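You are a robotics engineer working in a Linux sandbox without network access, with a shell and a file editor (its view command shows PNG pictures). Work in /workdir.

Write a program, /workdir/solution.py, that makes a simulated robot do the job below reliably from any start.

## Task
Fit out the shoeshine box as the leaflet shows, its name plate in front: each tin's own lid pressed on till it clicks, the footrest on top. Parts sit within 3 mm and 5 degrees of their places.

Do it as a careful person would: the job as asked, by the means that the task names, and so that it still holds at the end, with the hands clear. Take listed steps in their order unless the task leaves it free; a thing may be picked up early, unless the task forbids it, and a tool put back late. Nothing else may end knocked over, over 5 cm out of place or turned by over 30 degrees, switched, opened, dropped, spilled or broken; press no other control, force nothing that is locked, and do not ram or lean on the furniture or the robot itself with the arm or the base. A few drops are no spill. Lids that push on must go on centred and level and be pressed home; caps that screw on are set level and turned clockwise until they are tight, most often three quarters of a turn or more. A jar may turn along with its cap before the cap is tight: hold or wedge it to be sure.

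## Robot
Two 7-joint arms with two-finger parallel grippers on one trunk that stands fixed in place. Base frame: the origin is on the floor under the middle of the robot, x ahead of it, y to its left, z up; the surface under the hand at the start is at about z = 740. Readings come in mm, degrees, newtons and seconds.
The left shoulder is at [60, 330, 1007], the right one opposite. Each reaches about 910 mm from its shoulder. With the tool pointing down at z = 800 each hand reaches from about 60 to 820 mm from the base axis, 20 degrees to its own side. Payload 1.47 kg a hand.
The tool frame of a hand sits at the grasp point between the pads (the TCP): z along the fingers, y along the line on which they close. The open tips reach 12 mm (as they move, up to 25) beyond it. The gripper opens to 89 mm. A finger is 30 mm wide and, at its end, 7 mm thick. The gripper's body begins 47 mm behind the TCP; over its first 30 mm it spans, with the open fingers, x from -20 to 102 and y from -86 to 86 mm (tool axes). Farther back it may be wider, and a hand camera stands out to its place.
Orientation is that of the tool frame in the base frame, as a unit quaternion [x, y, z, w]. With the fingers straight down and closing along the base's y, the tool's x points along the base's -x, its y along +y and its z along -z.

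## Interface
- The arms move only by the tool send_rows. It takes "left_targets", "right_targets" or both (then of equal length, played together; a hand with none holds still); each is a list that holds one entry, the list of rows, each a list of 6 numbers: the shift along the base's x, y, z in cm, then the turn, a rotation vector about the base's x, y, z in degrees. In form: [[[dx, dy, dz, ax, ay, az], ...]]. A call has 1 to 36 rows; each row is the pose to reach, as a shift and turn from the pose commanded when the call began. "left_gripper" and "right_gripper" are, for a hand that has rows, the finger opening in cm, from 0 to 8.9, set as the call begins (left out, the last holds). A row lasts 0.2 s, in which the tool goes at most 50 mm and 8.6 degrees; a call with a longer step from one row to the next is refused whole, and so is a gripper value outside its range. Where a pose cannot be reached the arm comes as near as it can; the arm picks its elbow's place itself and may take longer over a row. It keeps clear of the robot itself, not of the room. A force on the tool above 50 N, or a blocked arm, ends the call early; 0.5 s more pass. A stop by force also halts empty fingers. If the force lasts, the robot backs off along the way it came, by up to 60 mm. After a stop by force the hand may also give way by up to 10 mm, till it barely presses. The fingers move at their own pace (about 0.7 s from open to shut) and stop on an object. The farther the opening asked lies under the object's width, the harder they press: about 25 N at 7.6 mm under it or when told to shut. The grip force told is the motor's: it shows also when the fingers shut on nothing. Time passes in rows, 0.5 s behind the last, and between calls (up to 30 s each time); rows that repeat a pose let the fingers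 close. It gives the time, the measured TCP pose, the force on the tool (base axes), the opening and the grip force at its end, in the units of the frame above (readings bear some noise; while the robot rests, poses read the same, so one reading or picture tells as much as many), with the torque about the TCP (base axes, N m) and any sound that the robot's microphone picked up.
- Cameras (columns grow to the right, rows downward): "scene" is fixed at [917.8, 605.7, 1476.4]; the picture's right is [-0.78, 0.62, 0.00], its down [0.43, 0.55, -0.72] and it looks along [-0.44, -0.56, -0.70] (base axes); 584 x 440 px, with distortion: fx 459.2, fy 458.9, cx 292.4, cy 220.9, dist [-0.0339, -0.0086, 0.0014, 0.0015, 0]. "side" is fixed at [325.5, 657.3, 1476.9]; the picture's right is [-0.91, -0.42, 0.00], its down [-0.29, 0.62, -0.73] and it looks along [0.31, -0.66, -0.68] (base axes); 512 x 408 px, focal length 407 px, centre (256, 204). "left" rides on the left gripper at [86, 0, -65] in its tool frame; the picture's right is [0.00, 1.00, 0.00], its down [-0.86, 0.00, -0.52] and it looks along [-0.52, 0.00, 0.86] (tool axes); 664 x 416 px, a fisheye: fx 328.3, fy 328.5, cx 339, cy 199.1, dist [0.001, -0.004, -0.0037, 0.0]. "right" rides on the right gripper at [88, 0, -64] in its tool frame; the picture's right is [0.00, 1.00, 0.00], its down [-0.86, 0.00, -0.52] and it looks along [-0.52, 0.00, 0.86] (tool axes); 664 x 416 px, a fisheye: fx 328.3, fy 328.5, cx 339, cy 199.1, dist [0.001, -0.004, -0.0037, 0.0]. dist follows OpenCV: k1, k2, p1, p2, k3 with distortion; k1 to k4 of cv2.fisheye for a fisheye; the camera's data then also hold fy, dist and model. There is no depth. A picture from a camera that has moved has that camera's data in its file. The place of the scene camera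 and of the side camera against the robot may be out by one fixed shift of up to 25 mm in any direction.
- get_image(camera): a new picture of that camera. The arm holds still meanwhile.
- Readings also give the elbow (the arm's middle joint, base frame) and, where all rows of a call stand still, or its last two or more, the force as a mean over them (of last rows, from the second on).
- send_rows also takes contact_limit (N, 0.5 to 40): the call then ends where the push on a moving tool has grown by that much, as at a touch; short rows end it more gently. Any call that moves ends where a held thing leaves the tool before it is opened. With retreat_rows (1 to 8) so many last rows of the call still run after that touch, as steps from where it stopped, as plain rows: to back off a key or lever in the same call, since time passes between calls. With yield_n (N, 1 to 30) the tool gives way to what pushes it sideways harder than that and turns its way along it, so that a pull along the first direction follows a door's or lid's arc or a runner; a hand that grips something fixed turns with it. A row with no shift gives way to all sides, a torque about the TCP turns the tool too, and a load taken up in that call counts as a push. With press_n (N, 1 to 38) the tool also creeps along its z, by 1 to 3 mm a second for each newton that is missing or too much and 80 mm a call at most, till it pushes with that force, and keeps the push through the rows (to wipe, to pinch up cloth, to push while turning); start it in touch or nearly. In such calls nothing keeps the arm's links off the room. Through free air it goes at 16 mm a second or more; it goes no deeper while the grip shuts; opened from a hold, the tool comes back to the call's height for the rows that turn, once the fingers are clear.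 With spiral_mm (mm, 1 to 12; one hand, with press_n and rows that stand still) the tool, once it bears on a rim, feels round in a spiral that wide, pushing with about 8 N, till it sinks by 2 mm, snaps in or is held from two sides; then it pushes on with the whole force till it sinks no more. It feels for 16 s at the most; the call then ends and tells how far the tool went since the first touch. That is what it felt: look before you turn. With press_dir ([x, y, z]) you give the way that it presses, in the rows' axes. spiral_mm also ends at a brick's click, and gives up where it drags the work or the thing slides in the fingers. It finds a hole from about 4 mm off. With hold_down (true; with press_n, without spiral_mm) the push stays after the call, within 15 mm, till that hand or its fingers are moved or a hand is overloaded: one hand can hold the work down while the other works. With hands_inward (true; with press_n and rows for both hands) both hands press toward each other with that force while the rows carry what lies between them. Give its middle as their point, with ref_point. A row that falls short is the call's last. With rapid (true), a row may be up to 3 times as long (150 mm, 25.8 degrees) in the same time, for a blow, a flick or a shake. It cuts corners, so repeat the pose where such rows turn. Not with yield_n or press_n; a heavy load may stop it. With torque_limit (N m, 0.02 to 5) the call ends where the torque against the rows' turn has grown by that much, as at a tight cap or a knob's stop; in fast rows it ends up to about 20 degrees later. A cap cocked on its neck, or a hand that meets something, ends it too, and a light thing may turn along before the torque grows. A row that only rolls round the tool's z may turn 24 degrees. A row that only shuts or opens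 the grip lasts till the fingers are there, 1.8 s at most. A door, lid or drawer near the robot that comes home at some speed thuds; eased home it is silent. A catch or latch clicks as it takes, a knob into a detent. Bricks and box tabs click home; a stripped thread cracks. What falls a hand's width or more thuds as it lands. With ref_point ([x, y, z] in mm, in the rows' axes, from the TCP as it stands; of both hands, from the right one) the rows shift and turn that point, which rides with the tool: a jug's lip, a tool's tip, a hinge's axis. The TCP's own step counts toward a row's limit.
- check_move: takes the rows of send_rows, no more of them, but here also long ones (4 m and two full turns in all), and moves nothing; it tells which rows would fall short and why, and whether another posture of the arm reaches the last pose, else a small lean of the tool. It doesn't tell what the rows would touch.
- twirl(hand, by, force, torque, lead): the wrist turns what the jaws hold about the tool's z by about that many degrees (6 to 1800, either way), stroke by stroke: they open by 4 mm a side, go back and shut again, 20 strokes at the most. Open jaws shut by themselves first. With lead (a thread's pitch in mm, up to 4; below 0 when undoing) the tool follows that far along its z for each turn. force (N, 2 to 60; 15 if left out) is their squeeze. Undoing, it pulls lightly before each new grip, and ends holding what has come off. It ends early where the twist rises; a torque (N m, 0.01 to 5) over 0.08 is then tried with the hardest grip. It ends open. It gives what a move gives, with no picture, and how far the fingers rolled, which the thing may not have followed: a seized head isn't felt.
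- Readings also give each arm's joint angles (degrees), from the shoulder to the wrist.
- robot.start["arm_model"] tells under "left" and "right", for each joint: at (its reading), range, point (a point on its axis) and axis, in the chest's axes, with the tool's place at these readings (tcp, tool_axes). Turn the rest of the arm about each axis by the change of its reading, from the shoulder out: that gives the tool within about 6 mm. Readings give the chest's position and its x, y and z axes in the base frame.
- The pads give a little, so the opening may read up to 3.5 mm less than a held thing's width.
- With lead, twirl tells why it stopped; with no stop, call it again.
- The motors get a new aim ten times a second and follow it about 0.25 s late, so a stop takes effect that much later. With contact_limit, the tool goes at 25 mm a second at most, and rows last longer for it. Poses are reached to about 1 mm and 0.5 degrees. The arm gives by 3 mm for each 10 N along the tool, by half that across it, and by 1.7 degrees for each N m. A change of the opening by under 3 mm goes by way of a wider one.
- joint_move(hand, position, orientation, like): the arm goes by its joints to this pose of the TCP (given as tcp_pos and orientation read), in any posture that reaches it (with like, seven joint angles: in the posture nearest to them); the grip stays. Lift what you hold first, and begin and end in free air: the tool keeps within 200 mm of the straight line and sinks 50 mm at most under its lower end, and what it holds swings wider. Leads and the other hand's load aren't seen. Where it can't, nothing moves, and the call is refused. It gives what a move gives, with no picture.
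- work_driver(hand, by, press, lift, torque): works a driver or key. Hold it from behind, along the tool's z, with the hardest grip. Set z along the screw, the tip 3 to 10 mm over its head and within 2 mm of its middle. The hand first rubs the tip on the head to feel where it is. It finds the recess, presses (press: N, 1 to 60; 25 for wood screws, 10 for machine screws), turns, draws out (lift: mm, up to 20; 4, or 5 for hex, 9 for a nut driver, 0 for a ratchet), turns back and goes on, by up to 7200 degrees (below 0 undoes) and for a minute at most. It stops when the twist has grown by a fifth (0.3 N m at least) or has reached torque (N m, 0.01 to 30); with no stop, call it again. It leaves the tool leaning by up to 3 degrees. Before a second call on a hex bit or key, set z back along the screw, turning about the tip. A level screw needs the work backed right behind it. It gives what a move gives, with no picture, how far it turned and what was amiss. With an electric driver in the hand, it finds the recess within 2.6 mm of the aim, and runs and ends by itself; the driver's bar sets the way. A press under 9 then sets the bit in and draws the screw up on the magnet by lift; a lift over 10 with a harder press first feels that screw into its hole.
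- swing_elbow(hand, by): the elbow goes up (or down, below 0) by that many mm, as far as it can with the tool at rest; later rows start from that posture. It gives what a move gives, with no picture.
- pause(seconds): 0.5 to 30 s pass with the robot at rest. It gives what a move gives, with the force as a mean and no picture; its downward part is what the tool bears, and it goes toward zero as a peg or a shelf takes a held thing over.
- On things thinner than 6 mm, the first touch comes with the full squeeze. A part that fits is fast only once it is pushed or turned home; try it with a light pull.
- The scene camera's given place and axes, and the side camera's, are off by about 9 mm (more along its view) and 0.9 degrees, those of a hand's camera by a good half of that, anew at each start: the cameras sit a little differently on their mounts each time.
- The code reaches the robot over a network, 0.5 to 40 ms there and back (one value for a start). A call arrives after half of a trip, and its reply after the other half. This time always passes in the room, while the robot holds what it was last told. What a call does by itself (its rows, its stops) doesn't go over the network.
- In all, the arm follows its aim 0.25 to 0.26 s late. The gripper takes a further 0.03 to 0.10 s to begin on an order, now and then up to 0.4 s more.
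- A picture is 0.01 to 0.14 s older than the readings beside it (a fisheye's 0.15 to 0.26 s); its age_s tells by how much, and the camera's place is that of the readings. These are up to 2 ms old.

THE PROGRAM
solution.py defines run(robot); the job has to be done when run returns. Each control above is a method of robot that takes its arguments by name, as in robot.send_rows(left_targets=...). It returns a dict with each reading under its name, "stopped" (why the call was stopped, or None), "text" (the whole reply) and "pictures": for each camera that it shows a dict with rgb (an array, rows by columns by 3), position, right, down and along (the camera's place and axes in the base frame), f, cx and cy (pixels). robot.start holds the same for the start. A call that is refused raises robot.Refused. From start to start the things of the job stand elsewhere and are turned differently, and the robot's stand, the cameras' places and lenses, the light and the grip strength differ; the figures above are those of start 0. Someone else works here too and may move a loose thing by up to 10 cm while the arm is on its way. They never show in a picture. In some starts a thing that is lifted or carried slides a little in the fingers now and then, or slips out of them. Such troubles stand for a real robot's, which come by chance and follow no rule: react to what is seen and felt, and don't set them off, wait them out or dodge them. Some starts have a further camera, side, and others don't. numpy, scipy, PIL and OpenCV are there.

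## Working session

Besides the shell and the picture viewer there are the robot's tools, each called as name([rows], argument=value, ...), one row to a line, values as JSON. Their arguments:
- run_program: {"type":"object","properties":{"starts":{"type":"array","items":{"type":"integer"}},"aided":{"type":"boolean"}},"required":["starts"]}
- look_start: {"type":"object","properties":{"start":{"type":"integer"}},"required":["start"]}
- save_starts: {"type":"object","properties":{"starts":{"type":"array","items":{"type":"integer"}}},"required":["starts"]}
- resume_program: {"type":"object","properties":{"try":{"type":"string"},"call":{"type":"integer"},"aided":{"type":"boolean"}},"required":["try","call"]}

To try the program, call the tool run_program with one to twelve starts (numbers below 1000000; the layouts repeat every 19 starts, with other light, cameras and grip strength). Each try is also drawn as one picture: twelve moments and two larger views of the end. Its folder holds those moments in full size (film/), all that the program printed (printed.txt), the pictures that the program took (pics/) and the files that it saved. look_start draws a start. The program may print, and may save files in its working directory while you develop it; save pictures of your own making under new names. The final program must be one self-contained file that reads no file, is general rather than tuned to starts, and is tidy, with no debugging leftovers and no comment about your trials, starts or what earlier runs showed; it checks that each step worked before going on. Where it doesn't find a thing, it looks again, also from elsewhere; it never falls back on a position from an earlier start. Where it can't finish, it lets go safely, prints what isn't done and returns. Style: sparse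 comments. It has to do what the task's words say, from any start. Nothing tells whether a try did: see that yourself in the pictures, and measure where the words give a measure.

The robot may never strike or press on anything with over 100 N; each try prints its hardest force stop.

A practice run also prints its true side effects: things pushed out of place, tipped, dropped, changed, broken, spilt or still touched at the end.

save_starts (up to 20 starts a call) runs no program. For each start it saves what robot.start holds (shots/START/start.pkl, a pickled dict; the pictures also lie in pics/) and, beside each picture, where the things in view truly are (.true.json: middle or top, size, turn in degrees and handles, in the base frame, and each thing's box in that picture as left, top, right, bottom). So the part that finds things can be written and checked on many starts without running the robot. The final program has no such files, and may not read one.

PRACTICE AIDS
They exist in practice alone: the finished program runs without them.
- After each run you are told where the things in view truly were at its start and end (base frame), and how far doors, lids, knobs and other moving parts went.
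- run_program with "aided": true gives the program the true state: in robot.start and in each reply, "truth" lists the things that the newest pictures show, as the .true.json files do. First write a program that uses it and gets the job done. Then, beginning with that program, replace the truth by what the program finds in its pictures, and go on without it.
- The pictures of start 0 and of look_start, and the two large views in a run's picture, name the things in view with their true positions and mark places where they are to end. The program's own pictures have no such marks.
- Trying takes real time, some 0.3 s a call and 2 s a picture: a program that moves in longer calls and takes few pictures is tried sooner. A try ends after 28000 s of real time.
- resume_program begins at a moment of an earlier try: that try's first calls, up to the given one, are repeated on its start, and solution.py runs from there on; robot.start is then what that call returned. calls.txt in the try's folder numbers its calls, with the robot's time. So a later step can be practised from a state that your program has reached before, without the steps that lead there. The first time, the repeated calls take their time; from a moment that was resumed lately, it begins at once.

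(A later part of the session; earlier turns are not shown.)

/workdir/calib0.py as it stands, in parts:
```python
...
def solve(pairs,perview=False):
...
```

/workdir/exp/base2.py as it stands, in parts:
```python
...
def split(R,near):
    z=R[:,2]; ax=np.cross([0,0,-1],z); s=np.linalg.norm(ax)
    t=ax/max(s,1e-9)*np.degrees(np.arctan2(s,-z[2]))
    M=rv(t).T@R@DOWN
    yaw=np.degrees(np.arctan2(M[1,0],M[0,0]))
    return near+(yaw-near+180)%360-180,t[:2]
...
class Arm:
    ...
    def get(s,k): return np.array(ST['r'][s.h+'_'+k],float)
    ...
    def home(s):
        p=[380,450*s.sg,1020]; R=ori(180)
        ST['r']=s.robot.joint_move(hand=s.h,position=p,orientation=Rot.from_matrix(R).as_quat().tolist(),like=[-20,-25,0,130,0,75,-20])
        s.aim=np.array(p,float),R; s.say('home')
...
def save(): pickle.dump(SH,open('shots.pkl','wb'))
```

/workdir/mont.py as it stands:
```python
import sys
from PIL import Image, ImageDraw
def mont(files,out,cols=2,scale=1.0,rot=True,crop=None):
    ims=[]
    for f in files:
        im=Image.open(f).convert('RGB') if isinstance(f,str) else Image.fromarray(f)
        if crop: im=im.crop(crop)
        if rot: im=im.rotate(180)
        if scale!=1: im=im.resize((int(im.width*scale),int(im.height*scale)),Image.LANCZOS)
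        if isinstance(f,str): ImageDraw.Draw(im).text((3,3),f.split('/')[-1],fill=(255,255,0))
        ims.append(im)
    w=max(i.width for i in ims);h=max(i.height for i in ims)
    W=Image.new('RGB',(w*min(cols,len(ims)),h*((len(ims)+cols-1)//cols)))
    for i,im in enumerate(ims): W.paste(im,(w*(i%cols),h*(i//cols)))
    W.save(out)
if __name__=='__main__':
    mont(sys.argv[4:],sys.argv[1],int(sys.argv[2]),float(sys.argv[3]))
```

View /workdir/v/a.png

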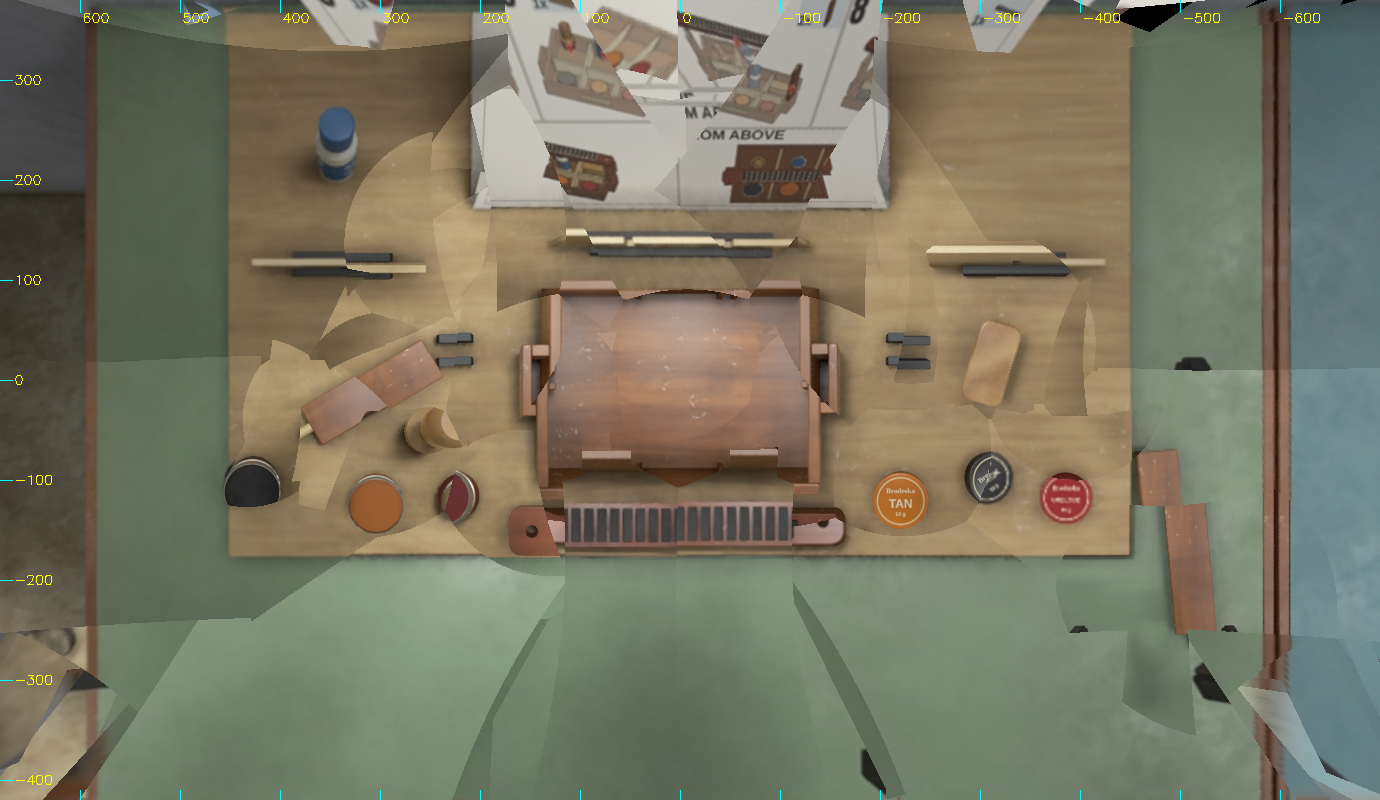

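```bash
cd /workdir && cat > src/a_geo.py <<'E'
"""Fits out the shoeshine box as its leaflet shows.

Lengths are in mm, angles in degrees; a pose is a 4x4 matrix in the base frame.
"""
import itertools

import cv2
import numpy as np
from scipy.spatial.transform import Rotation

X, Y, Z = np.eye(3)
TABLE_Z, BOARD_Z = 740.0, 749.0


class Trouble(Exception):
    pass


# ---------------------------------------------------------------- poses

def rot(*vector):
    return Rotation.from_rotvec(np.ravel(vector), degrees=True).as_matrix()


def turn_of(R):
    return Rotation.from_matrix(R[..., :3, :3]).as_rotvec(degrees=True)


def pose(p=(0, 0, 0), R=np.eye(3)):
    p, R = np.asarray(p, float), np.asarray(R, float)
    T = np.zeros(np.broadcast_shapes(p.shape[:-1], R.shape[:-2]) + (4, 4))
    T[..., :3, :3], T[..., :3, 3], T[..., 3, 3] = R, p, 1
    return T


def spin(*vector):
    return pose(R=rot(*vector))


def inv(T):
    return np.linalg.inv(T)


def apply(T, points):
    points = np.asarray(points, float)
    return points @ T[:3, :3].T + T[:3, 3]


def nudged(T, step, about):
    """T shifted by step[:3] and turned by step[3:] about a point."""
    R = rot(step[3:])
    return pose(about + step[:3] - R @ about, R) @ T


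def unit(v):
    return v / np.maximum(np.linalg.norm(v, axis=-1, keepdims=True), 1e-9)


def angle(a, b):
    return np.degrees(np.arccos(np.clip(np.sum(unit(a) * unit(b), -1), -1, 1)))


def heading(v):
    return np.degrees(np.arctan2(v[..., 1], v[..., 0]))


def wrap(a, middle=0):
    return middle + (a - middle + 180) % 360 - 180


# ---------------------------------------------------------------- shapes

MATERIALS = ('unknown', 'mat', 'board', 'wood', 'cream', 'beech', 'black', 'tan', 'oxblood',
             'steel', 'white', 'blue', 'tan lid', 'oxblood lid')


def loft(rings, materials):
    """A body through rings of corners, bottom first; a material for each end and band."""
    if isinstance(materials, str):
        materials = [materials] * (len(rings) + 1)
    return np.array(rings, float), [MATERIALS.index(m) for m in materials]


def block(x, y, z, material, corner=0):
    x, y = sorted(x), sorted(y)
    outline = []
    for k, (i, j) in enumerate(((1, 1), (0, 1), (0, 0), (1, 0))):
        for a in np.radians(90 * k + np.linspace(0, 90, 5 if corner else 1)):
            outline.append((x[i] + corner * (np.cos(a) + 1 - 2 * i),
                            y[j] + corner * (np.sin(a) + 1 - 2 * j)))
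    return loft([[(*p, h) for p in outline] for h in z], material)


def lathe(profile, materials, y=0, sides=28):
    a = np.arange(sides) * 2 * np.pi / sides
    return loft([np.c_[r * np.cos(a), y + r * np.sin(a), np.full(sides, z)] for r, z in profile], materials)


def moved(T, body):
    return apply(T, body[0]), body[1]


def both(half):
    return -half, half


class Shape:
    """Convex solids for ray casting, with points sampled along edges and over faces."""

    def __init__(self, bodies, spacing=3.0, marks=()):
        self.solids, edges, faces = [], [], []
        for rings, materials in bodies:
            self._add(rings, materials, spacing, edges, faces)
        self.corners = np.concatenate([rings.reshape(-1, 3) for rings, _ in bodies])
        self.centre = (self.corners.min(0) + self.corners.max(0)) / 2
        self.radius = np.linalg.norm(self.corners - self.centre, axis=1).max()
        if not spacing:
            return
        edges, faces = np.array(edges), np.array(faces)
        point, _, n1, n2 = edges[:, :12].reshape(-1, 4, 3).transpose(1, 0, 2)
        seam = np.zeros(len(edges), bool)
        for n, m in ((n1, n2), (n2, n1)):
            probe = point + 0.3 * unit(n - m * np.sum(n * m, 1)[:, None]) - 0.1 * m
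            seam |= (self.material_at(probe) == edges[:, 13]) & (np.sum(n * m, 1) < 0.5)
        edges = edges[~seam]
        for y, r, z in marks:
            a = np.arange(0, 2 * np.pi, min(spacing / r, 0.4))
            edges = np.r_[edges, [[r * np.cos(t), y + r * np.sin(t), z, -np.sin(t), np.cos(t), 0,
                                   *Z, *Z, 1, 0] for t in a]]
        self.edges = edges
        self.faces = faces[self.material_at(faces[:, :3] + 0.3 * faces[:, 3:6]) < 0]

    def _add(self, rings, materials, spacing, edges, faces):
        ahead = np.roll(rings, -1, 1)
        up = unit(np.cross(rings[0, 1] - rings[0, 0], rings[0, 2] - rings[0, 1]))
        sides = unit(np.cross(ahead[1:] - rings[:-1], rings[1:] - ahead[:-1]))
        normals = np.concatenate([[sides[0] * 0 - up], sides, [sides[0] * 0 + up]])
        for b, side in enumerate(sides):
            low, high = rings[b], rings[b + 1]
            if (high[0] - low[0]) @ up > 0.01:
                n, at = np.r_[side, [-up, up]], np.r_[low, [low[0], high[0]]]
                middle = (low + high).mean(0) / 2
                self.solids.append((n, np.sum(n * at, 1), middle,
                                    np.linalg.norm(np.r_[low, high] - middle, axis=1).max(),
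                                    np.array([materials[b + 1]] * len(side) + [materials[b], materials[b + 2]])))
        if not spacing:
            return

        def spots(length, gap):
            n = max(1, round(length / gap))
            return (np.arange(n) + 0.5) / n

        def edge(a, b, n1, n2, m1, m2):
            length = np.linalg.norm(b - a)
            sharp = m1 != m2 or n1 @ n2 < 0.75
            edges.extend([*(a + t * (b - a)), *unit(b - a), *n1, *n2, sharp, m1]
                         for t in spots(length, spacing) if length > 1.2)

        def face(a, b, c, d, normal, material):
            area = np.linalg.norm(np.cross(d - a, c - b)) / 2
            s = spots(max(np.linalg.norm(b - a), np.linalg.norm(d - c)), spacing * 1.5)
            t = spots(np.linalg.norm(c + d - a - b) / 2, spacing * 1.5)
            for i, j in itertools.product(s, t):
                width = (1 - j) * np.linalg.norm(b - a) + j * np.linalg.norm(d - c)
                share = 2 * width / (np.linalg.norm(b - a) + np.linalg.norm(d - c)) / len(s) / len(t)
                faces.append([*((1 - j) * (a + i * (b - a)) + j * (c + i * (d - c))), *normal,
                              area * share, material])

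        for k in range(rings.shape[1]):
            for b in range(len(rings)):
                edge(rings[b, k], ahead[b, k], normals[b, k], normals[b + 1, k], *materials[b:b + 2])
            for b in range(1, len(rings)):
                edge(rings[b - 1, k], rings[b, k], normals[b, k - 1], normals[b, k], materials[b], materials[b])
                face(rings[b - 1, k], ahead[b - 1, k], rings[b, k], ahead[b, k], normals[b, k], materials[b])
            for b in (0, -1):
                middle = rings[b].mean(0)
                face(rings[b, k], ahead[b, k], middle, middle, normals[b, k], materials[b])

    def material_at(self, points, margin=0.0):
        found = np.full(len(points), -1)
        for normals, offsets, _, _, materials in self.solids:
            found[(points @ normals.T < offsets + margin).all(1)] = materials[0]
        return found


class Thing:
    def __init__(self, name, shape, T=None):
        self.name, self.shape, self.T = name, shape, T

    @property
    def centre(self):
        return apply(self.T, self.shape.centre)


def cast(things, origin, rays, margin=0.0):
    """Distance along unit rays to the first solid that they meet, and its material."""
    origin = np.broadcast_to(origin, rays.shape)
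    depth, material = np.full(len(rays), np.inf), np.zeros(len(rays), int)

    def passing(o, d, middle, radius):
        to = middle - o
        along = np.einsum('ij,ij->i', to, d)
        return np.flatnonzero((np.einsum('ij,ij->i', to, to) - along ** 2 < (radius + 2 * margin) ** 2)
                              & (along > -radius))

    for thing in things:
        near = passing(origin, rays, thing.centre, thing.shape.radius)
        o, d = apply(inv(thing.T), origin[near]), rays[near] @ thing.T[:3, :3]
        for normals, offsets, middle, radius, materials in thing.shape.solids if len(near) else ():
            i = passing(o, d, middle, radius)
            slope = normals @ d[i].T + 1e-12
            t = ((offsets + margin)[:, None] - normals @ o[i].T) / slope
            enters = np.where(slope < 0, t, -np.inf)
            first, last = enters.max(0), np.where(slope > 0, t, np.inf).min(0)
            hit = (first < last) & (first > 0) & (first < depth[near[i]])
            depth[near[i[hit]]], material[near[i[hit]]] = first[hit], materials[enters[:, hit].argmax(0)]
    return depth, material

E
cat > src/b_models.py <<'E'

# ---------------------------------------------------------------- the things of the job

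FLOOR, SOCKET_Y, POST_LENGTH = 8.0, 147.7, 135.0


def box_shape():
    bodies = [block(both(83), both(132), (0, FLOOR), 'wood')]
    for s in (-1, 1):
        bodies += [block((83 * s, 92 * s), both(141), (0, 50), 'wood'),
                   block(both(83), (132 * s, 141 * s), (0, 50), 'wood'),
                   block(both(29), (154.4 * s, 161 * s), (0, 50), 'wood')]
        for t in (-1, 1):
            bodies += [block((20.75 * t, 29 * t), (141 * s, 154.4 * s), (0, 50), 'wood'),
                       block((3.7 * t, 8.7 * t), (127 * s, 132 * s), (FLOOR, 44.5), 'wood')]
            bodies += [block((78 * s, 83 * s), (y + 3.7 * t, y + 8.7 * t), (FLOOR, 44.5), 'wood') for y in both(45)]
    return Shape(bodies, 4.0)


def divider_shape(half, notches, solid, notched):
    cuts = [-half] + [y + d for y in notches for d in both(3.5)] + [half]
    return Shape([block(both(3), both(half), solid, 'cream')]
                 + [block(both(3), cuts[i:i + 2], notched, 'cream') for i in range(0, len(cuts), 2)])


def tin_shape(polish):
    return Shape([lathe([(24, 0), (24, 13), (23, 13), (23, 20), (22, 20)],
                        ['steel', 'black', 'steel', 'steel', 'steel', polish])])


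def lid_shape(paint):
    return Shape([lathe([(25.7, 0), (25.7, 10)], paint)], marks=[(0, 21.4, 10)])


def bench_shape():
    bodies = [block((-450, 400), both(580), (-39, -9), 'mat'),
              block((-175, 365), both(450), (-9, 0), 'board'),
              moved(pose((169, 0, 0), rot(0, 30, 0)), block((0, 4), both(207), (0, 306), 'unknown')),
              block((167, 330), both(207), (0, 3), 'unknown')]
    for x, y, gap, half in ((135, 0, 3.7, 92), (115, 335, 3.7, 50), (115, -335, 3.7, 50),
                            (30, 225, 7, 17), (30, -225, 7, 17)):
        bodies += [block((x + s * gap, x + s * (gap + 8)), (y - half, y + half), (0, 12), 'black') for s in (-1, 1)]
    return Shape(bodies, 0)


BOX, BENCH = box_shape(), bench_shape()
SHAPES = {
    'long divider': divider_shape(131.5, both(45), (0, 20), (20, 40)),
    'short divider': divider_shape(82.5, [0], (20, 40), (0, 20)),
    'black tin': tin_shape('black'),
    'tan tin': tin_shape('tan'),
    'oxblood tin': tin_shape('oxblood'),
    'black lid': lid_shape('black'),
    'tan lid': lid_shape('tan lid'),
    'oxblood lid': lid_shape('oxblood lid'),
    'brush': Shape([block(both(15), both(31), (0, 18), 'black', 6), block(both(17), both(33), (18, 42), 'beech', 8)]),
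    'bottle': Shape([lathe([(17, 0), (17, 10), (17, 50), (17, 62), (11, 70), (13, 70), (13, 92)],
                           ['white', 'white', 'blue', 'white', 'white', 'blue', 'blue', 'blue'])]),
    'dauber': Shape([lathe([(16.5, 0), (16.5, 14), (18, 14), (18, 24), (9.5, 31), (9.5, 41), (13, 48), (13, 63),
                            (9.5, 69)], ['black'] * 2 + ['beech'] * 8)]),
    'post': Shape([block(both(20), both(6), (0, POST_LENGTH), 'wood'),
                   lathe([(4.35, POST_LENGTH), (4.35, 149), (2.5, 154)], 'cream', sides=12)]),
    'footrest': Shape([block(both(21), both(167), (0, 14), 'wood', 10)]
                      + [block(both(16), (y - 4.5, y + 4.5), (14, 16), 'black') for y in np.arange(-8.5, 9) * 12.5],
                      marks=[(y, 5.25, 14) for y in both(SOCKET_Y)]),
}


def tip_of(width):
    """How far the finger tips reach beyond the TCP."""
    return np.sqrt(55 ** 2 - (width / 2 - 9) ** 2) - 30


def gripper_bodies(width):
    w, tip = width / 2, tip_of(width)
    bodies = [block(both(20), both(53), (-80, -47), 'unknown'),
              block(both(38), both(53), (-135, -80), 'unknown'),
              block((-55, -35), both(30), (-125, -85), 'unknown'),
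              block((35, 107), both(15), (-125, -72), 'unknown')]
    for s in (-1, 1):
        bodies += [block(both(15), (s * w, s * (w + 7)), (tip - 10, tip), 'unknown'),
                   block(both(15), (s * w, s * (w + 13)), (tip - 45, tip - 10), 'unknown'),
                   block(both(15), (s * (w + 4), s * (w + 30)), (tip - 58, tip - 45), 'unknown'),
                   block(both(15), (s * (w + 4), s * (w + 47)), (tip - 85, tip - 58), 'unknown')]
    return bodies

E
cat > src/c_view.py <<'E'

# ---------------------------------------------------------------- pictures

class View:
    """A fisheye picture; mount holds the camera's shift and turn against its given place."""

    def __init__(self, picture, mount, tool, width):
        self.picture, self.mount, self.tool = picture, mount, tool
        u, _, v = np.linalg.svd(np.array([picture['right'], picture['down'], picture['along']], float).T)
        self.given = pose(picture['position'], u @ v)
        self.focus = np.array([picture['f'], picture.get('fy', picture['f'])])
        self.middle = np.array([picture['cx'], picture['cy']])
        self.lens = [float(k) for k in picture['dist']]
        self.rgb = cv2.GaussianBlur(picture['rgb'].astype(np.float32), (0, 0), 0.7)
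        self.rgb *= 110 / np.median(self.rgb[::4, ::4])
        self.hand = Thing('hand', Shape(gripper_bodies(width)[4:], 0), tool)
        self.place()

    def place(self, step=0.0):
        fix = self.mount + step
        self.T = self.given @ pose(fix[:3], rot(fix[3:]))
        self.eye = self.T[:3, 3]

    def _bend(self, t):
        k, t2 = self.lens, t * t
        return 1 + t2 * (k[0] + t2 * (k[1] + t2 * (k[2] + t2 * k[3])))

    def pixels(self, x, y, z):
        r = np.sqrt(x * x + y * y) + 1e-6
        t = np.minimum(np.arctan2(r, z), 1.5)
        scale = t * self._bend(t) / r
        return (x * scale * float(self.focus[0]) + float(self.middle[0]),
                y * scale * float(self.focus[1]) + float(self.middle[1]))

    def project(self, points):
        return np.stack(self.pixels(*((points - self.eye) @ self.T[:3, :3]).T), -1)

    def rays(self, pixels):
        m = (pixels - self.middle) / self.focus
        t = d = np.linalg.norm(m, axis=-1) + 1e-9
        for _ in range(4):
            t = d / self._bend(t)
        return np.c_[m * (np.sin(t) / d)[:, None], np.cos(t)] @ self.T[:3, :3].T

    def shows(self, pixels):
        size = np.array(self.rgb.shape[1::-1])
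        return ((pixels > 4) & (pixels < size - 5)).all(-1) & (np.linalg.norm(pixels - self.middle, axis=-1) < 325)

    def outline(self, thing, others):
        """The thing's edge points in sight: in its frame, in the picture, and their normals there."""
        edges = thing.shape.edges
        to_eye = apply(inv(thing.T), self.eye) - edges[:, :3]
        a, b = (np.sum(edges[:, k:k + 3] * to_eye, 1) > 0 for k in (6, 9))
        edges = edges[(a ^ b) | (a & b & (edges[:, 12] > 0))]
        points = apply(thing.T, edges[:, :3])
        pixels = self.project(points)
        along = self.project(apply(thing.T, edges[:, :3] + edges[:, 3:6])) - pixels
        far, rays = np.linalg.norm(points - self.eye, axis=1), unit(points - self.eye)
        keep = self.shows(pixels) & (np.linalg.norm(along, axis=1) * far > 0.25 * self.focus[0])
        edges, pixels, along, far, rays = (v[keep] for v in (edges, pixels, along, far, rays))
        keep = ((cast([thing] + [o for o in others if o is not thing], self.eye, rays)[0] > far - 1.5)
                & (cast([self.hand], self.eye, rays, 2.0)[0] > far))
        return edges[keep, :3], pixels[keep], unit(along[keep]) @ [[0, 1], [-1, 0]]

    def edge_near(self, pixels, normals, spread):
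        """The likeliest edge across each point: its offset along the normal and its weight."""
        steps = np.arange(-np.ceil(2.5 * spread) - 2, np.ceil(2.5 * spread) + 2.1, 0.5)
        line = pixels[:, None] + steps[:, None] * normals[:, None]
        profile = sum(cv2.remap(self.rgb, (line + k * normals[:, None, ::-1] * (1, -1)).astype(np.float32),
                                None, cv2.INTER_CUBIC, borderMode=cv2.BORDER_REPLICATE) for k in (-1.3, 0, 1.3)) / 3
        change = profile[:, 2:] - profile[:, :-2]
        slope = np.linalg.norm(change, axis=2) + np.linalg.norm(change - change.mean(2, keepdims=True), axis=2)
        slope /= profile[:, 1:-1].mean(2) + 60
        before, peak, after = slope[:, :-2], slope[:, 1:-1], slope[:, 2:]
        offset = steps[2:-2] + 0.25 * (before - after) / np.minimum(before - 2 * peak + after, -1e-9)
        weight = np.where((peak > before) & (peak >= after), peak ** 2 / (peak ** 2 + 0.06 ** 2), 0)
        best = (weight * np.exp(-0.5 * (steps[2:-2] / spread) ** 2)).argmax(1)[:, None]
        weight = np.take_along_axis(weight, best, 1)[:, 0]
        return np.take_along_axis(offset, best, 1)[:, 0] * (weight > 0), weight


FREE = np.array([20.0, 20, 20, 20, 20, 20])
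ON_BOARD = np.array([20, 20, 0.01, 0.01, 0.01, 10])
MOUNT_SPREAD = np.array([5, 5, 5, 0.5, 0.5, 0.5])


def fit(thing, views, others, spreads=(4, 2.5, 1.5, 1), freedom=FREE, mounts=()):
    """Moves the thing (and the listed camera mounts) till its edges lie on those in the views.

    Returns the share of its outline that the pictures bear out.
    """
    start, about, step, support = thing.T, thing.centre, np.zeros(6), 0.0
    prior = 1 / np.r_[freedom, np.tile(MOUNT_SPREAD, len(mounts))] ** 2
    for spread in spreads:
        rows, misses, weights = [], [], []
        for view in views:
            local, pixels, normals = view.outline(thing, others)
            if len(local) < 4:
                continue
            points = apply(thing.T, local)
            pull = np.stack([np.sum((view.project(points + 0.1 * e) - pixels) * normals, 1) for e in (X, Y, Z)], 1) * 10
            row = np.zeros((len(points), len(prior)))
            row[:, :6] = np.c_[pull, np.radians(np.cross(points - thing.centre, pull))]
            for k, mount in enumerate(mounts):
                if mount is view.mount:
                    row[:, 6 * k + 6:6 * k + 12] = -np.c_[pull @ view.T[:3, :3],
                                                          np.radians(np.cross(points - view.eye, pull)) @ view.T[:3, :3]]
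            offset, weight = view.edge_near(pixels, normals, spread)
            rows.append(row), misses.append(offset), weights.append(weight)
        if not rows:
            return 0.0
        rows, misses, weights = np.concatenate(rows), np.concatenate(misses), np.concatenate(weights)
        now, change = np.concatenate([step, *mounts]), np.zeros(len(prior))
        for _ in range(6):
            w = weights / (1 + ((misses - rows @ change) / (0.6 * spread)) ** 2) ** 2
            change = np.linalg.solve(rows.T @ (rows * w[:, None]) + np.diag(prior), rows.T @ (w * misses) - prior * now)
        support = np.mean(weights * np.exp(-0.5 * ((misses - rows @ change) / 0.8) ** 2))
        step += change[:6]
        thing.T = nudged(start, step, about)
        for k, mount in enumerate(mounts):
            mount += change[6 * k + 6:6 * k + 12]
        for view in views if mounts else ():
            view.place()
    return support

E
cat > dev.py <<'E'
import glob,pickle,time,sys
for f in sorted(glob.glob('/workdir/src/[a-y]_*.py')): exec(compile(open(f).read(),f,'exec'))
from PIL import Image
from mont import mont
RUN={s:glob.glob(f'/workdir/runs/00[78]_start{s}')[0] for s in range(19,38)}
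def load(d,mounts=None,uniq=True):
    S=pickle.load(open(d+'/shots.pkl','rb')); mounts=mounts or {'left':np.zeros(6),'right':np.zeros(6)}; V=[]
    for p in S:
        if uniq and V and np.linalg.norm(V[-1].tool[:3,3]-p['tcp'][0])<4 : continue
        V.append(View(p,mounts[p['hand']],pose(*p['tcp']),p['width'])); V[-1].side=p['hand']; V[-1].tag=p['tag']
    return V,mounts
def truths(V):
    d={}
    for v in V:
        for t in v.picture['truth'] or []: d[(t['name'],tuple(t['centre']))]=t
    return list(d.values())
def draw(v,things,others=(),s=2,crop=None,col=(0,255,255)):
    im=np.clip(v.rgb*(1.1),0,255).astype(np.uint8); im=cv2.resize(im,None,fx=s,fy=s,interpolation=cv2.INTER_CUBIC)
    for t in things:
        _,px,n=v.outline(t,list(others))
        for p,k in zip(px,n):
            q=(p+.5)*s-.5; d=np.array([-k[1],k[0]])*1.0
            cv2.line(im,tuple(np.round((q-d)*16).astype(int)),tuple(np.round((q+d)*16).astype(int)),col,1,cv2.LINE_AA,4)
    if crop is not None:
        c,r=crop; c=(v.project(np.array([c],float))[0]*s).astype(int); im=np.pad(im,((2*r,2*r),(2*r,2*r),(0,0)))
        c=np.clip(c,-r,np.array(im.shape[1::-1])-3*r-1); im=im[c[1]+r:c[1]+3*r,c[0]+r:c[0]+3*r]
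    return im
np.set_printoptions(precision=2,suppress=True,linewidth=170)
E
cat > t1.py <<'E'
from dev import *
out={}
for s in range(19,38):
    V,M=load(RUN[s]); t0=time.time()
    f=[t for t in truths(V) if t['name']=='footrest'][0]['centre']; B=np.array([f[0]+145,f[1],749])
    box=Thing('box',BOX,pose(B+[3,-2,0])); bench=Thing('bench',BENCH,pose(B))
    W=[v for v in V if v.tag=='survey']
    sup=fit(box,W,[],(8,6,4,3,2,1.5,1,1),ON_BOARD,[M['left'],M['right']])
    print(s,len(W),box.T[:2,3]-B[:2],turn_of(box.T)[2].round(2),M['left'],M['right'],round(sup,2),round(time.time()-t0,1))
    out[s]=(M,box.T)
pickle.dump(out,open('calib.pkl','wb'))
E
python3 t1.py
```

```text
19 10 [-0.43  0.4 ] 0.11 [ 5.26 -2.04  1.6   0.01 -0.63 -0.34] [-3.63 -1.22  5.76 -0.15  0.37 -0.13] 0.62 2.2
20 8 [ 0.48 -1.03] 0.01 [ 0.79  2.78  5.5   0.   -0.35 -0.11] [ 1.35  1.47 -0.62  0.13  0.11  0.06] 0.65 1.4
21 14 [ 4.23 -4.47] 0.12 [10.58  3.83 -5.21  0.96 -1.09 -0.87] [ 1.58 -1.7  -0.31  0.7   0.28 -0.09] 0.44 2.5
22 14 [0.14 0.18] 0.08 [ 6.64  1.35  4.28  0.64 -0.67 -0.11] [-5.68 -1.58  2.96 -0.32  0.33  0.05] 0.55 2.8
23 14 [-0.01  0.72] 0.02 [-1.08 -0.63  6.46 -0.48 -0.15  0.41] [ 3.33  2.7   8.52 -0.15  0.01 -0.56] 0.69 2.9
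24 14 [ 2.89 -4.14] 0.01 [14.85  0.29 -5.43 -0.08 -1.61  0.07] [ 6.05  6.95  0.24  1.32 -0.75  0.6 ] 0.42 3.0
25 14 [ 3.35 -0.31] 0.25 [-5.13 10.02 -3.04  1.9   0.62 -0.78] [-10.11   1.17  -1.82   0.38   1.81   0.31] 0.41 2.8
26 14 [-1.76 -3.53] 0.07 [ 10.71   4.91 -10.18   0.23  -1.86  -0.59] [ -4.71   7.88 -14.84   0.22   0.74  -0.06] 0.45 2.5
27 14 [0.02 0.47] 0.09 [ 1.67  4.57  7.6  -0.01 -0.36  0.16] [ 0.71  2.45 -9.67  0.11  0.57 -0.15] 0.65 2.5
28 14 [-0.24  0.69] 0.09 [-1.33  3.58  7.43  0.32 -0.3   0.14] [-5.84 -0.96 -3.46  0.35  0.24  0.22] 0.68 2.7
29 14 [0.48 0.61] 0.1 [ 0.76 -2.44 -9.6  -0.3  -0.52  0.13] [ 2.12 -4.19  3.86 -0.14  0.33 -0.36] 0.61 3.2
30 14 [-0.04 -0.39] 0.04 [ 1.28 -0.21 -5.49 -0.02 -0.15 -0.22] [ 8.6   9.19  6.26  0.91 -0.68 -0.37] 0.57 3.6
31 10 [0.12 0.43] 0.04 [-6.79  7.04  9.25  0.19  0.54  0.3 ] [ 1.37 -5.29 -7.51 -0.38  0.02 -0.34] 0.67 1.8
32 14 [ 0.43 -0.2 ] 0.04 [-0.34 -2.65  7.75  0.14 -0.23  0.24] [ 4.81  3.15 -1.48  0.53 -0.02 -0.1 ] 0.68 2.5
33 11 [ 0.99 -0.94] 0.13 [ 7.28 -3.58 -3.5  -0.8  -0.39 -0.22] [-2.21 -0.25  6.05  0.34  0.    0.15] 0.52 2.2
34 14 [ 0.15 -0.35] 0.03 [ 1.86 -0.63  1.96  0.42 -0.1  -0.45] [ 0.97 -0.75 -1.65  0.03  0.11  0.14] 0.66 2.7
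35 14 [0.22 0.22] 0.09 [ 1.4   3.26 -2.97 -0.25 -0.09  0.23] [ 2.9   5.87 -1.81  0.6   0.17 -0.24] 0.67 2.8
36 14 [-0.28 -0.95] 0.1 [-2.16  5.21  8.9   0.63  0.35 -0.05] [ 1.6   8.07 -5.82  1.1  -0.09  0.12] 0.51 2.5
37 14 [-0.04  0.04] 0.08 [-0.02  2.64  2.83  0.29 -1.11  0.11] [-1.37  1.91 -6.37  0.45  0.    0.19] 0.55 2.5
```

```bash
cd /workdir && cat > t2.py <<'E'
from dev import *
C=pickle.load(open('calib.pkl','rb'))
s=32; M,T=C[s]; V,M=load(RUN[s],M)
box=Thing('box',BOX,T); bench=Thing('bench',Shape([b for b in []] or [block((-175, 365), both(450), (-9, 0), 'board')]+[block((x + s * gap, x + s * (gap + 8)), (y - half, y + half), (0, 12), 'black') for s in (-1, 1) for x, y, gap, half in ((135, 0, 3.7, 92), (115, 335, 3.7, 50), (115, -335, 3.7, 50),(30, 225, 7, 17), (30, -225, 7, 17))]+[moved(pose((169, 0, 0), rot(0, 30, 0)), block((0, 4), both(207), (0, 306), 'unknown'))],4),T)
v=V[4]; th=[box,bench,Thing('h',Shape(gripper_bodies(88.9),2),v.tool),Thing('l',SHAPES['long divider'],T@pose((135,0,0))),Thing('f',SHAPES['footrest'],T@pose((-145,0,0))),Thing('l',SHAPES['short divider'],T@pose((115,335,0)))]
v.hand=Thing('n',Shape([block((0,1),(0,1),(0,1),'unknown')],0),pose())
Image.fromarray(draw(v,th,th)).save('v/a.png')
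E
python3 t2.py
```

```text
(no output)
```

View /workdir/v/a.png

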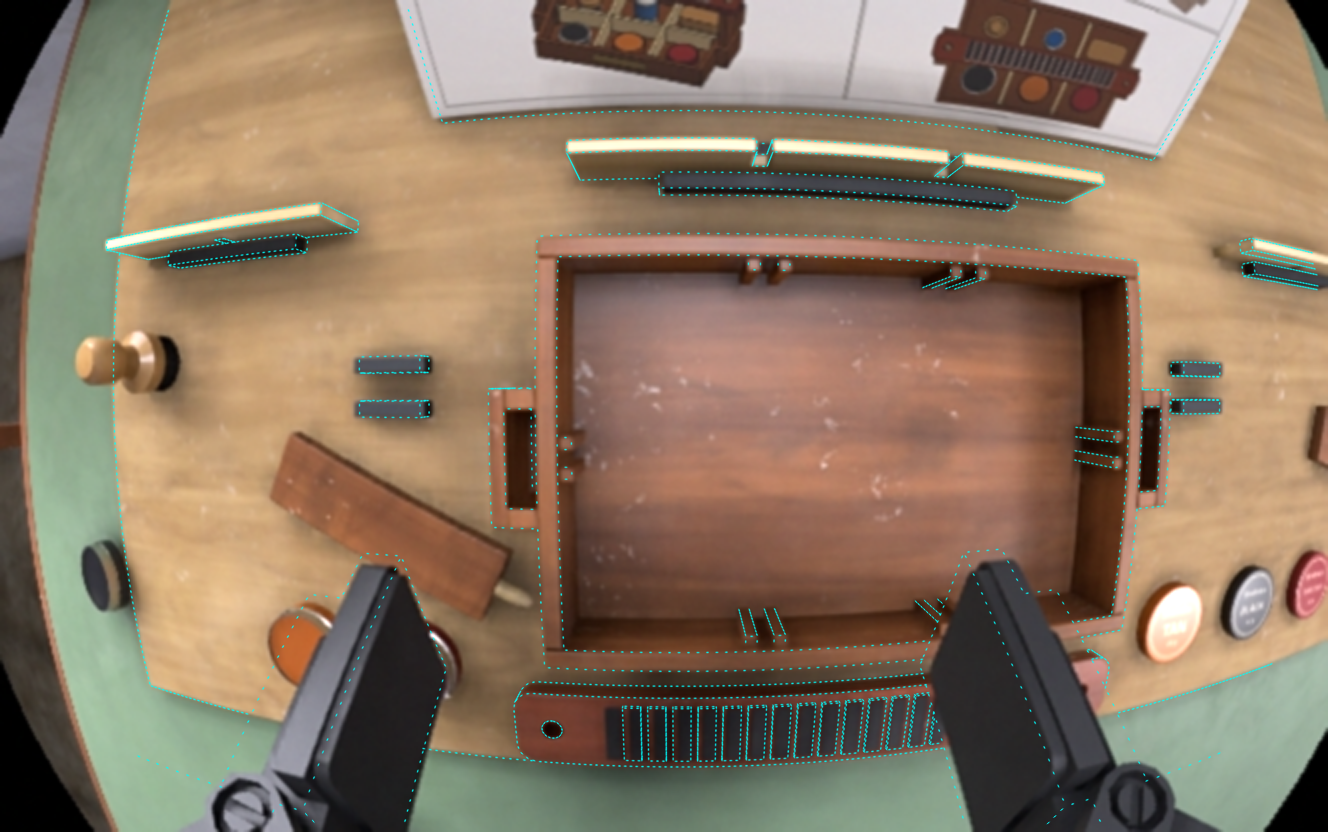

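```bash
cd /workdir && cat > t3.py <<'E'
from dev import *
C=pickle.load(open('calib.pkl','rb'))
rows=[]
for s in (23,28,32):
    M,T=C[s]; V,M=load(RUN[s],M); v=V[3]
    y=np.arange(-175,175,.25); x=np.arange(-28,28,.25)
    P=apply(T,np.stack(np.broadcast_arrays(-145-x[:,None],-y[None],16.),-1).reshape(-1,3))
    im=cv2.remap(v.rgb,v.project(P).reshape(len(x),len(y),2).astype(np.float32),None,cv2.INTER_CUBIC)
    pr=(im[80:140,:,0]-im[80:140,:,2]).mean(0); pr=cv2.GaussianBlur(pr[None],(0,0),2)[0]
    pk=[-y[i] for i in range(1,len(y)-1) if pr[i]>pr[i-1] and pr[i]>pr[i+1] and abs(y[i])<125 and pr[i]>8]
    print(np.array(pk))
    im=np.clip(im*1.6,0,255).astype(np.uint8).copy()
    for k in range(-170,175,10): cv2.line(im,(int((175-k)*4),0),(int((175-k)*4),14 if k%50 else 30),(0,255,255))
    for k in range(-20,25,5): cv2.line(im,(690,int((28-k)*4)),(710,int((28-k)*4)),(0,255,255))
    rows.append(im)
Image.fromarray(np.vstack(rows)).save('v/a.png')
E
python3 t3.py
```

```text
[ 110.     97.5    85.25   73.25   61.     48.75   36.75   24.5    12.25    0.25  -12.    -24.25  -36.25  -48.5   -60.75  -73.    -85.    -97.25 -109.5 ]
[ 109.75   98.     85.75   73.5    61.25   49.25   37.     24.75   12.5     0.5   -11.75  -23.75  -36.    -48.    -60.25  -72.5   -84.5   -96.75 -108.75]
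[ 109.75   97.75   85.25   73.25   61.25   49.     36.75   24.75   12.5     0.25  -11.75  -24.    -36.    -48.25  -60.5   -72.5   -84.75  -97.   -109.  ]
```

View /workdir/v/a.png

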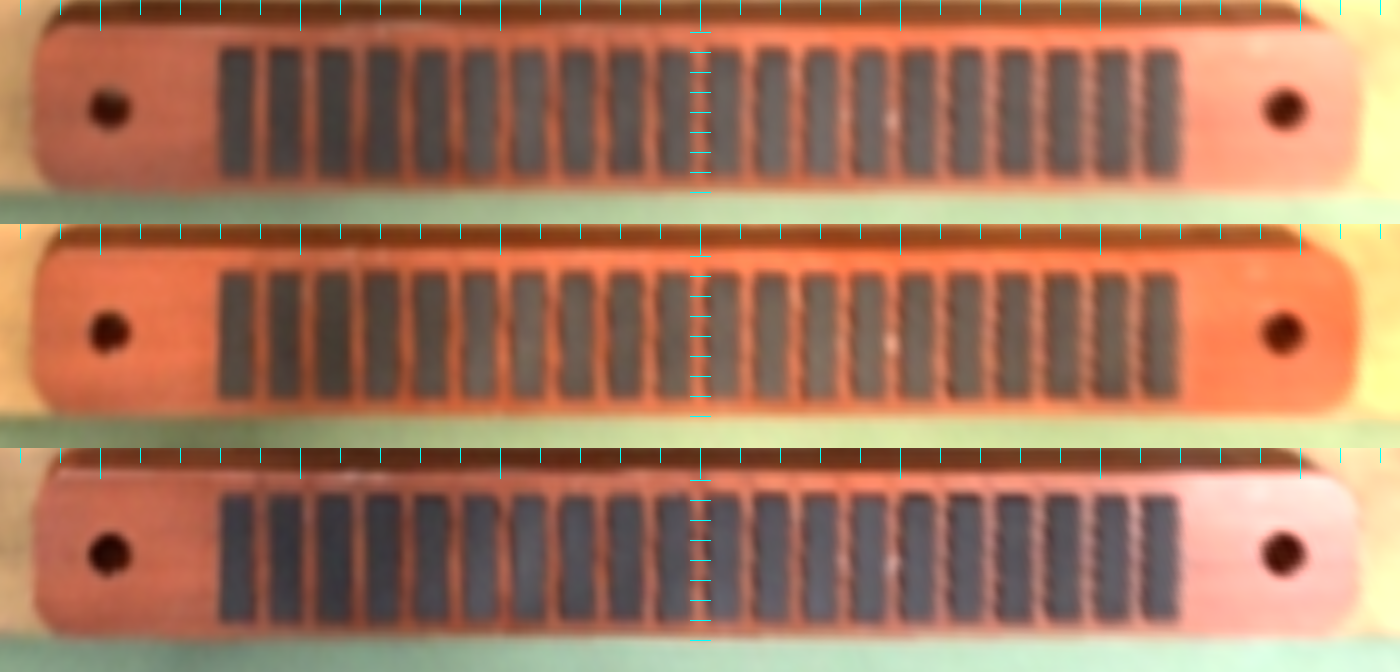

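```bash
cd /workdir && python3 - <<'E'
s=open('src/b_models.py').read()
s=s.replace("(y - 4.5, y + 4.5), (14, 16), 'black') for y in np.arange(-8.5, 9) * 12.5]","(y - 4.2, y + 4.2), (14, 16), 'black') for y in np.arange(-9.5, 10) * 12.17]")
open('src/b_models.py','w').write(s)
E
cat >> dev.py <<'E'
def kind_of(n):
    for k,v in (('lid',None),('tin',None),('post','post'),('brush','brush'),('bottle','bottle'),('dauber','dauber'),('box','box')):
        if k in n and (k!='tin' or n.endswith('tin')): return v or n.split()[1]+' '+k
    return n
def true_thing(t):
    """pose from truth when it is unambiguous, else None"""
    k=kind_of(t['name'])
    if k=='box': return None
    sh=SHAPES[k]
    if k=='post':
        if t['tilt']==90: R=rot(0,0,t['yaw'])@rot(90,0,0)
        elif t['tilt']==0: R=rot(0,0,t['yaw'])
        else: return None
    elif t['tilt']==0: R=rot(0,0,t['yaw']+90)
    else: return None
    return Thing(k,sh,pose(np.array(t['centre'])-R@sh.centre,R))
E
cat > t4.py <<'E'
from dev import *
C=pickle.load(open('calib.pkl','rb'))
D={m:[] for m in MATERIALS}; G=[]
g=np.stack(np.meshgrid(np.arange(0,664,2.),np.arange(0,416,2.)),-1)
for s in (19,23,27,28,29,31,32,34,35,37):
    M,T=C[s]; V,M=load(RUN[s],M); th=[true_thing(t) for t in truths(V)]; th=[t for t in th if t]
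    W=[v for v in V if v.tag=='survey']
    for t in th: fit(t,W,th,(2,1.5),ON_BOARD)
    th+=[Thing('box',BOX,T),Thing('bench',BENCH,T)]
    for v in W:
        rays=v.rays(g.reshape(-1,2)); d,m=cast(th,v.eye,rays); m[cast([v.hand],v.eye,rays,4)[0]<d]=0; m[~v.shows(g.reshape(-1,2))|(d>520)]=0
        m=m.reshape(g.shape[:2]).astype(np.uint8); im=v.rgb[::2,::2]
        core=cv2.erode(m,np.ones((3,3)))==cv2.dilate(m,np.ones((3,3)))
        if (m==2).sum()<2000: continue
        b=np.median(im[m==2],0); im=im*(np.array([150,120,78])/b); G.append(b)
        for k,n in enumerate(MATERIALS):
            c=im[(m==k)&(core|(n in('steel',)))]; D[n].append(c[np.random.rand(len(c))<(.02 if k<4 else 1)])
D={k:np.concatenate(v) for k,v in D.items()}; pickle.dump(D,open('colours.pkl','wb'))
print(np.percentile(np.array(G)/np.array(G)[:,1:2],[0,50,100],axis=0))
W=500; out=[]
for k,c in D.items():
    if k=='unknown': continue
    L=np.log(c+6); f=np.c_[L[:,0]-L[:,1],L[:,1]-L[:,2],L.mean(1)]
    print('%12s'%k,len(c),np.median(c,0).round(),*np.percentile(f,[5,50,95],axis=0).T)
    im=np.zeros((200,400,3),np.uint8)+30; c2=c[:20000] if len(c)<20000 else c[np.random.choice(len(c),20000)]; L=np.log(c2+6)
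    for j,(a,b) in enumerate(((L[:,0]-L[:,1],L[:,1]-L[:,2]),(L[:,0]-L[:,1],L.mean(1)-4))):
        u=np.clip((a+.6)*90,0,199).astype(int)+200*j; w=np.clip(199-(b+(.7 if j==0 else 1.6))*(90 if j==0 else 60),0,199).astype(int); im[w,u]=np.clip(c2*1.3+20,0,255)
    im[:,[54,254]]=90; im[136,:200]=90; cv2.putText(im,k,(2,12),0,.5,(255,255,0)); out.append(im)
mont(out,'v/a.png',3,1,False)
E
python3 t4.py
```

```text
Traceback (most recent call last):
  File "/workdir/t4.py", line 6, in <module>
    M,T=C[s]; V,M=load(RUN[s],M); th=[true_thing(t) for t in truths(V)]; th=[t for t in th if t]
                                      ~~~~~~~~~~^^^
  File "/workdir/dev.py", line 37, in true_thing
    sh=SHAPES[k]
       ~~~~~~^^^
KeyError: 'slat'
```

View /workdir/v/a.png

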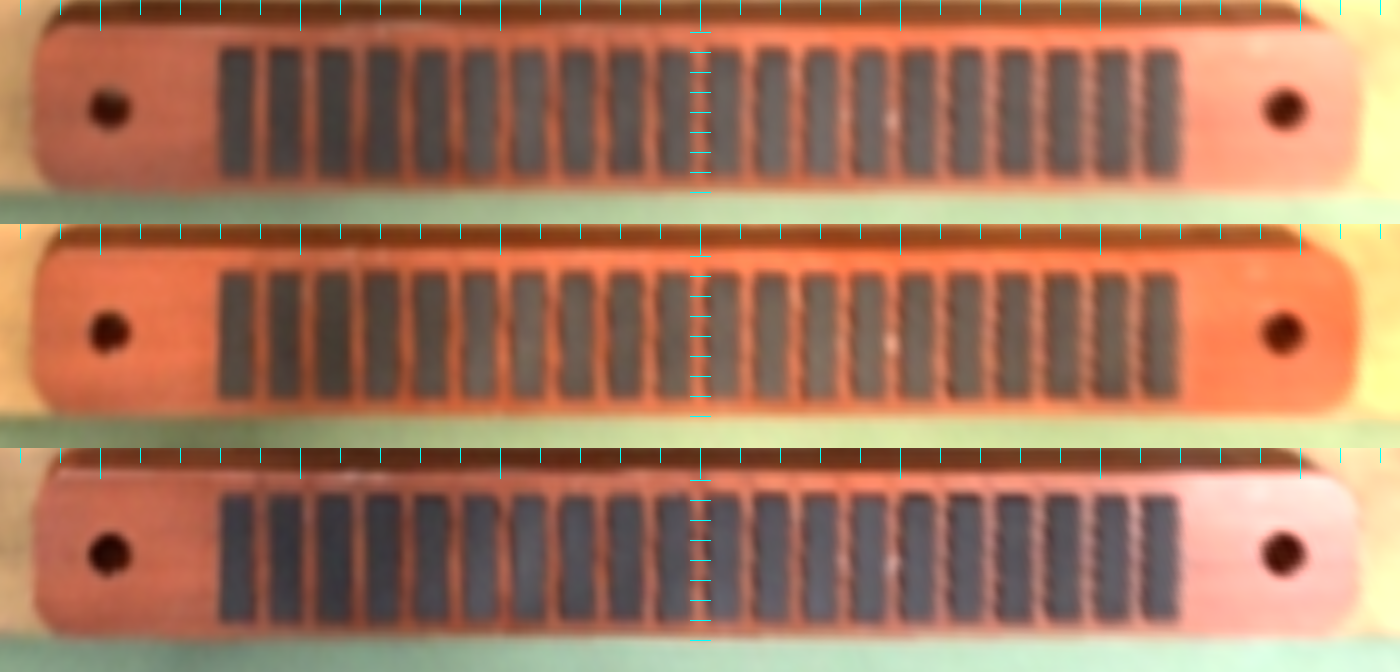

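```bash
cd /workdir && sed -i "s/    if k=='box': return None/    if k not in SHAPES: return None/; s/d\[(t\['name'\],tuple(t\['centre'\]))\]=t/d.update({(t['name'],tuple(t['centre'])):t} if kind_of(t['name']) in [*SHAPES,'box'] and (t['name']!='post') and t['centre'][1]>-760 else {})/" dev.py && python3 t4.py
```

```text
[[1.2  1.   0.63]
 [1.27 1.   0.68]
 [1.34 1.   0.75]]
         mat 18706 [102. 117.  87.] [-0.17 -0.14 -0.09] [0.24 0.28 0.32] [4.38 4.68 4.88]
       board 36646 [151. 121.  79.] [0.19 0.21 0.24] [0.37 0.41 0.44] [4.45 4.78 4.93]
        wood 19168 [114.  76.  51.] [0.25 0.39 0.58] [0.21 0.37 0.68] [3.43 4.42 4.77]
       cream 47451 [113.  91.  58.] [0.1  0.19 0.26] [0.27 0.4  0.5 ] [3.97 4.5  5.3 ]
       beech 26547 [157. 118.  75.] [0.17 0.27 0.35] [0.26 0.45 0.61] [4.12 4.77 5.14]
       black 59492 [54. 50. 45.] [-0.    0.05  0.2 ] [0.05 0.09 0.32] [3.44 4.02 4.96]
numpy/_core/fromnumeric.py:3860: RuntimeWarning: Mean of empty slice.
  return _methods._mean(a, axis=axis, dtype=dtype,
numpy/_core/_methods.py:136: RuntimeWarning: invalid value encountered in divide
  ret = um.true_divide(
Traceback (most recent call last):
  File "/workdir/t4.py", line 24, in <module>
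    print('%12s'%k,len(c),np.median(c,0).round(),*np.percentile(f,[5,50,95],axis=0).T)
                                                  ~~~~~~~~~~~~~^^^^^^^^^^^^^^^^^^^^
IndexError: index -1 is out of bounds for axis 0 with size 0
```

```bash
cd /workdir && python3 - <<'E'
s=open('src/b_models.py').read()
s=s.replace("""    return Shape([lathe([(24, 0), (24, 13), (23, 13), (23, 20), (22, 20)],
                        ['steel', 'black', 'steel', 'steel', 'steel', polish])])""","""    return Shape([lathe([(24, 0), (24, 13), (23, 13), (23, 19.9), (22, 20)],
                        ['steel', 'black', 'steel', 'steel', 'steel', polish])])""")
open('src/b_models.py','w').write(s)
E
python3 t4.py
```

```text
[[1.2  1.   0.63]
 [1.27 1.   0.68]
 [1.34 1.   0.75]]
         mat 18786 [102. 117.  87.] [-0.17 -0.14 -0.09] [0.24 0.28 0.32] [4.39 4.68 4.88]
       board 36789 [151. 121.  79.] [0.19 0.21 0.24] [0.37 0.41 0.44] [4.45 4.78 4.93]
        wood 19500 [113.  76.  50.] [0.25 0.39 0.58] [0.21 0.37 0.68] [3.43 4.41 4.77]
       cream 47451 [113.  91.  58.] [0.1  0.19 0.26] [0.27 0.4  0.5 ] [3.97 4.5  5.3 ]
       beech 26547 [157. 118.  75.] [0.17 0.27 0.35] [0.26 0.45 0.61] [4.12 4.77 5.14]
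       black 67165 [52. 49. 43.] [-0.    0.05  0.19] [0.04 0.09 0.3 ] [3.43 3.99 4.91]
         tan 10406 [153.  81.  36.] [0.44 0.6  0.64] [0.4  0.75 0.89] [4.26 4.42 4.7 ]
     oxblood 10316 [84. 34. 33.] [0.44 0.81 0.95] [-0.02  0.03  0.08] [3.69 3.95 4.36]
       steel 11483 [109.  85.  60.] [0.06 0.21 0.43] [0.13 0.29 0.47] [4.05 4.48 4.97]
       white 1868 [170. 162. 142.] [-0.01  0.05  0.09] [0.07 0.13 0.19] [4.66 5.1  5.52]
        blue 7101 [ 51.  81. 107.] [-0.57 -0.35 -0.08] [-0.38 -0.27 -0.03] [3.87 4.42 4.87]
     tan lid 18310 [185. 110.  54.] [0.22 0.47 0.62] [0.23 0.65 1.1 ] [4.17 4.69 5.23]
 oxblood lid 14491 [153.  75.  63.] [0.16 0.67 1.31] [0.02 0.11 0.21] [3.91 4.56 5.36]
```

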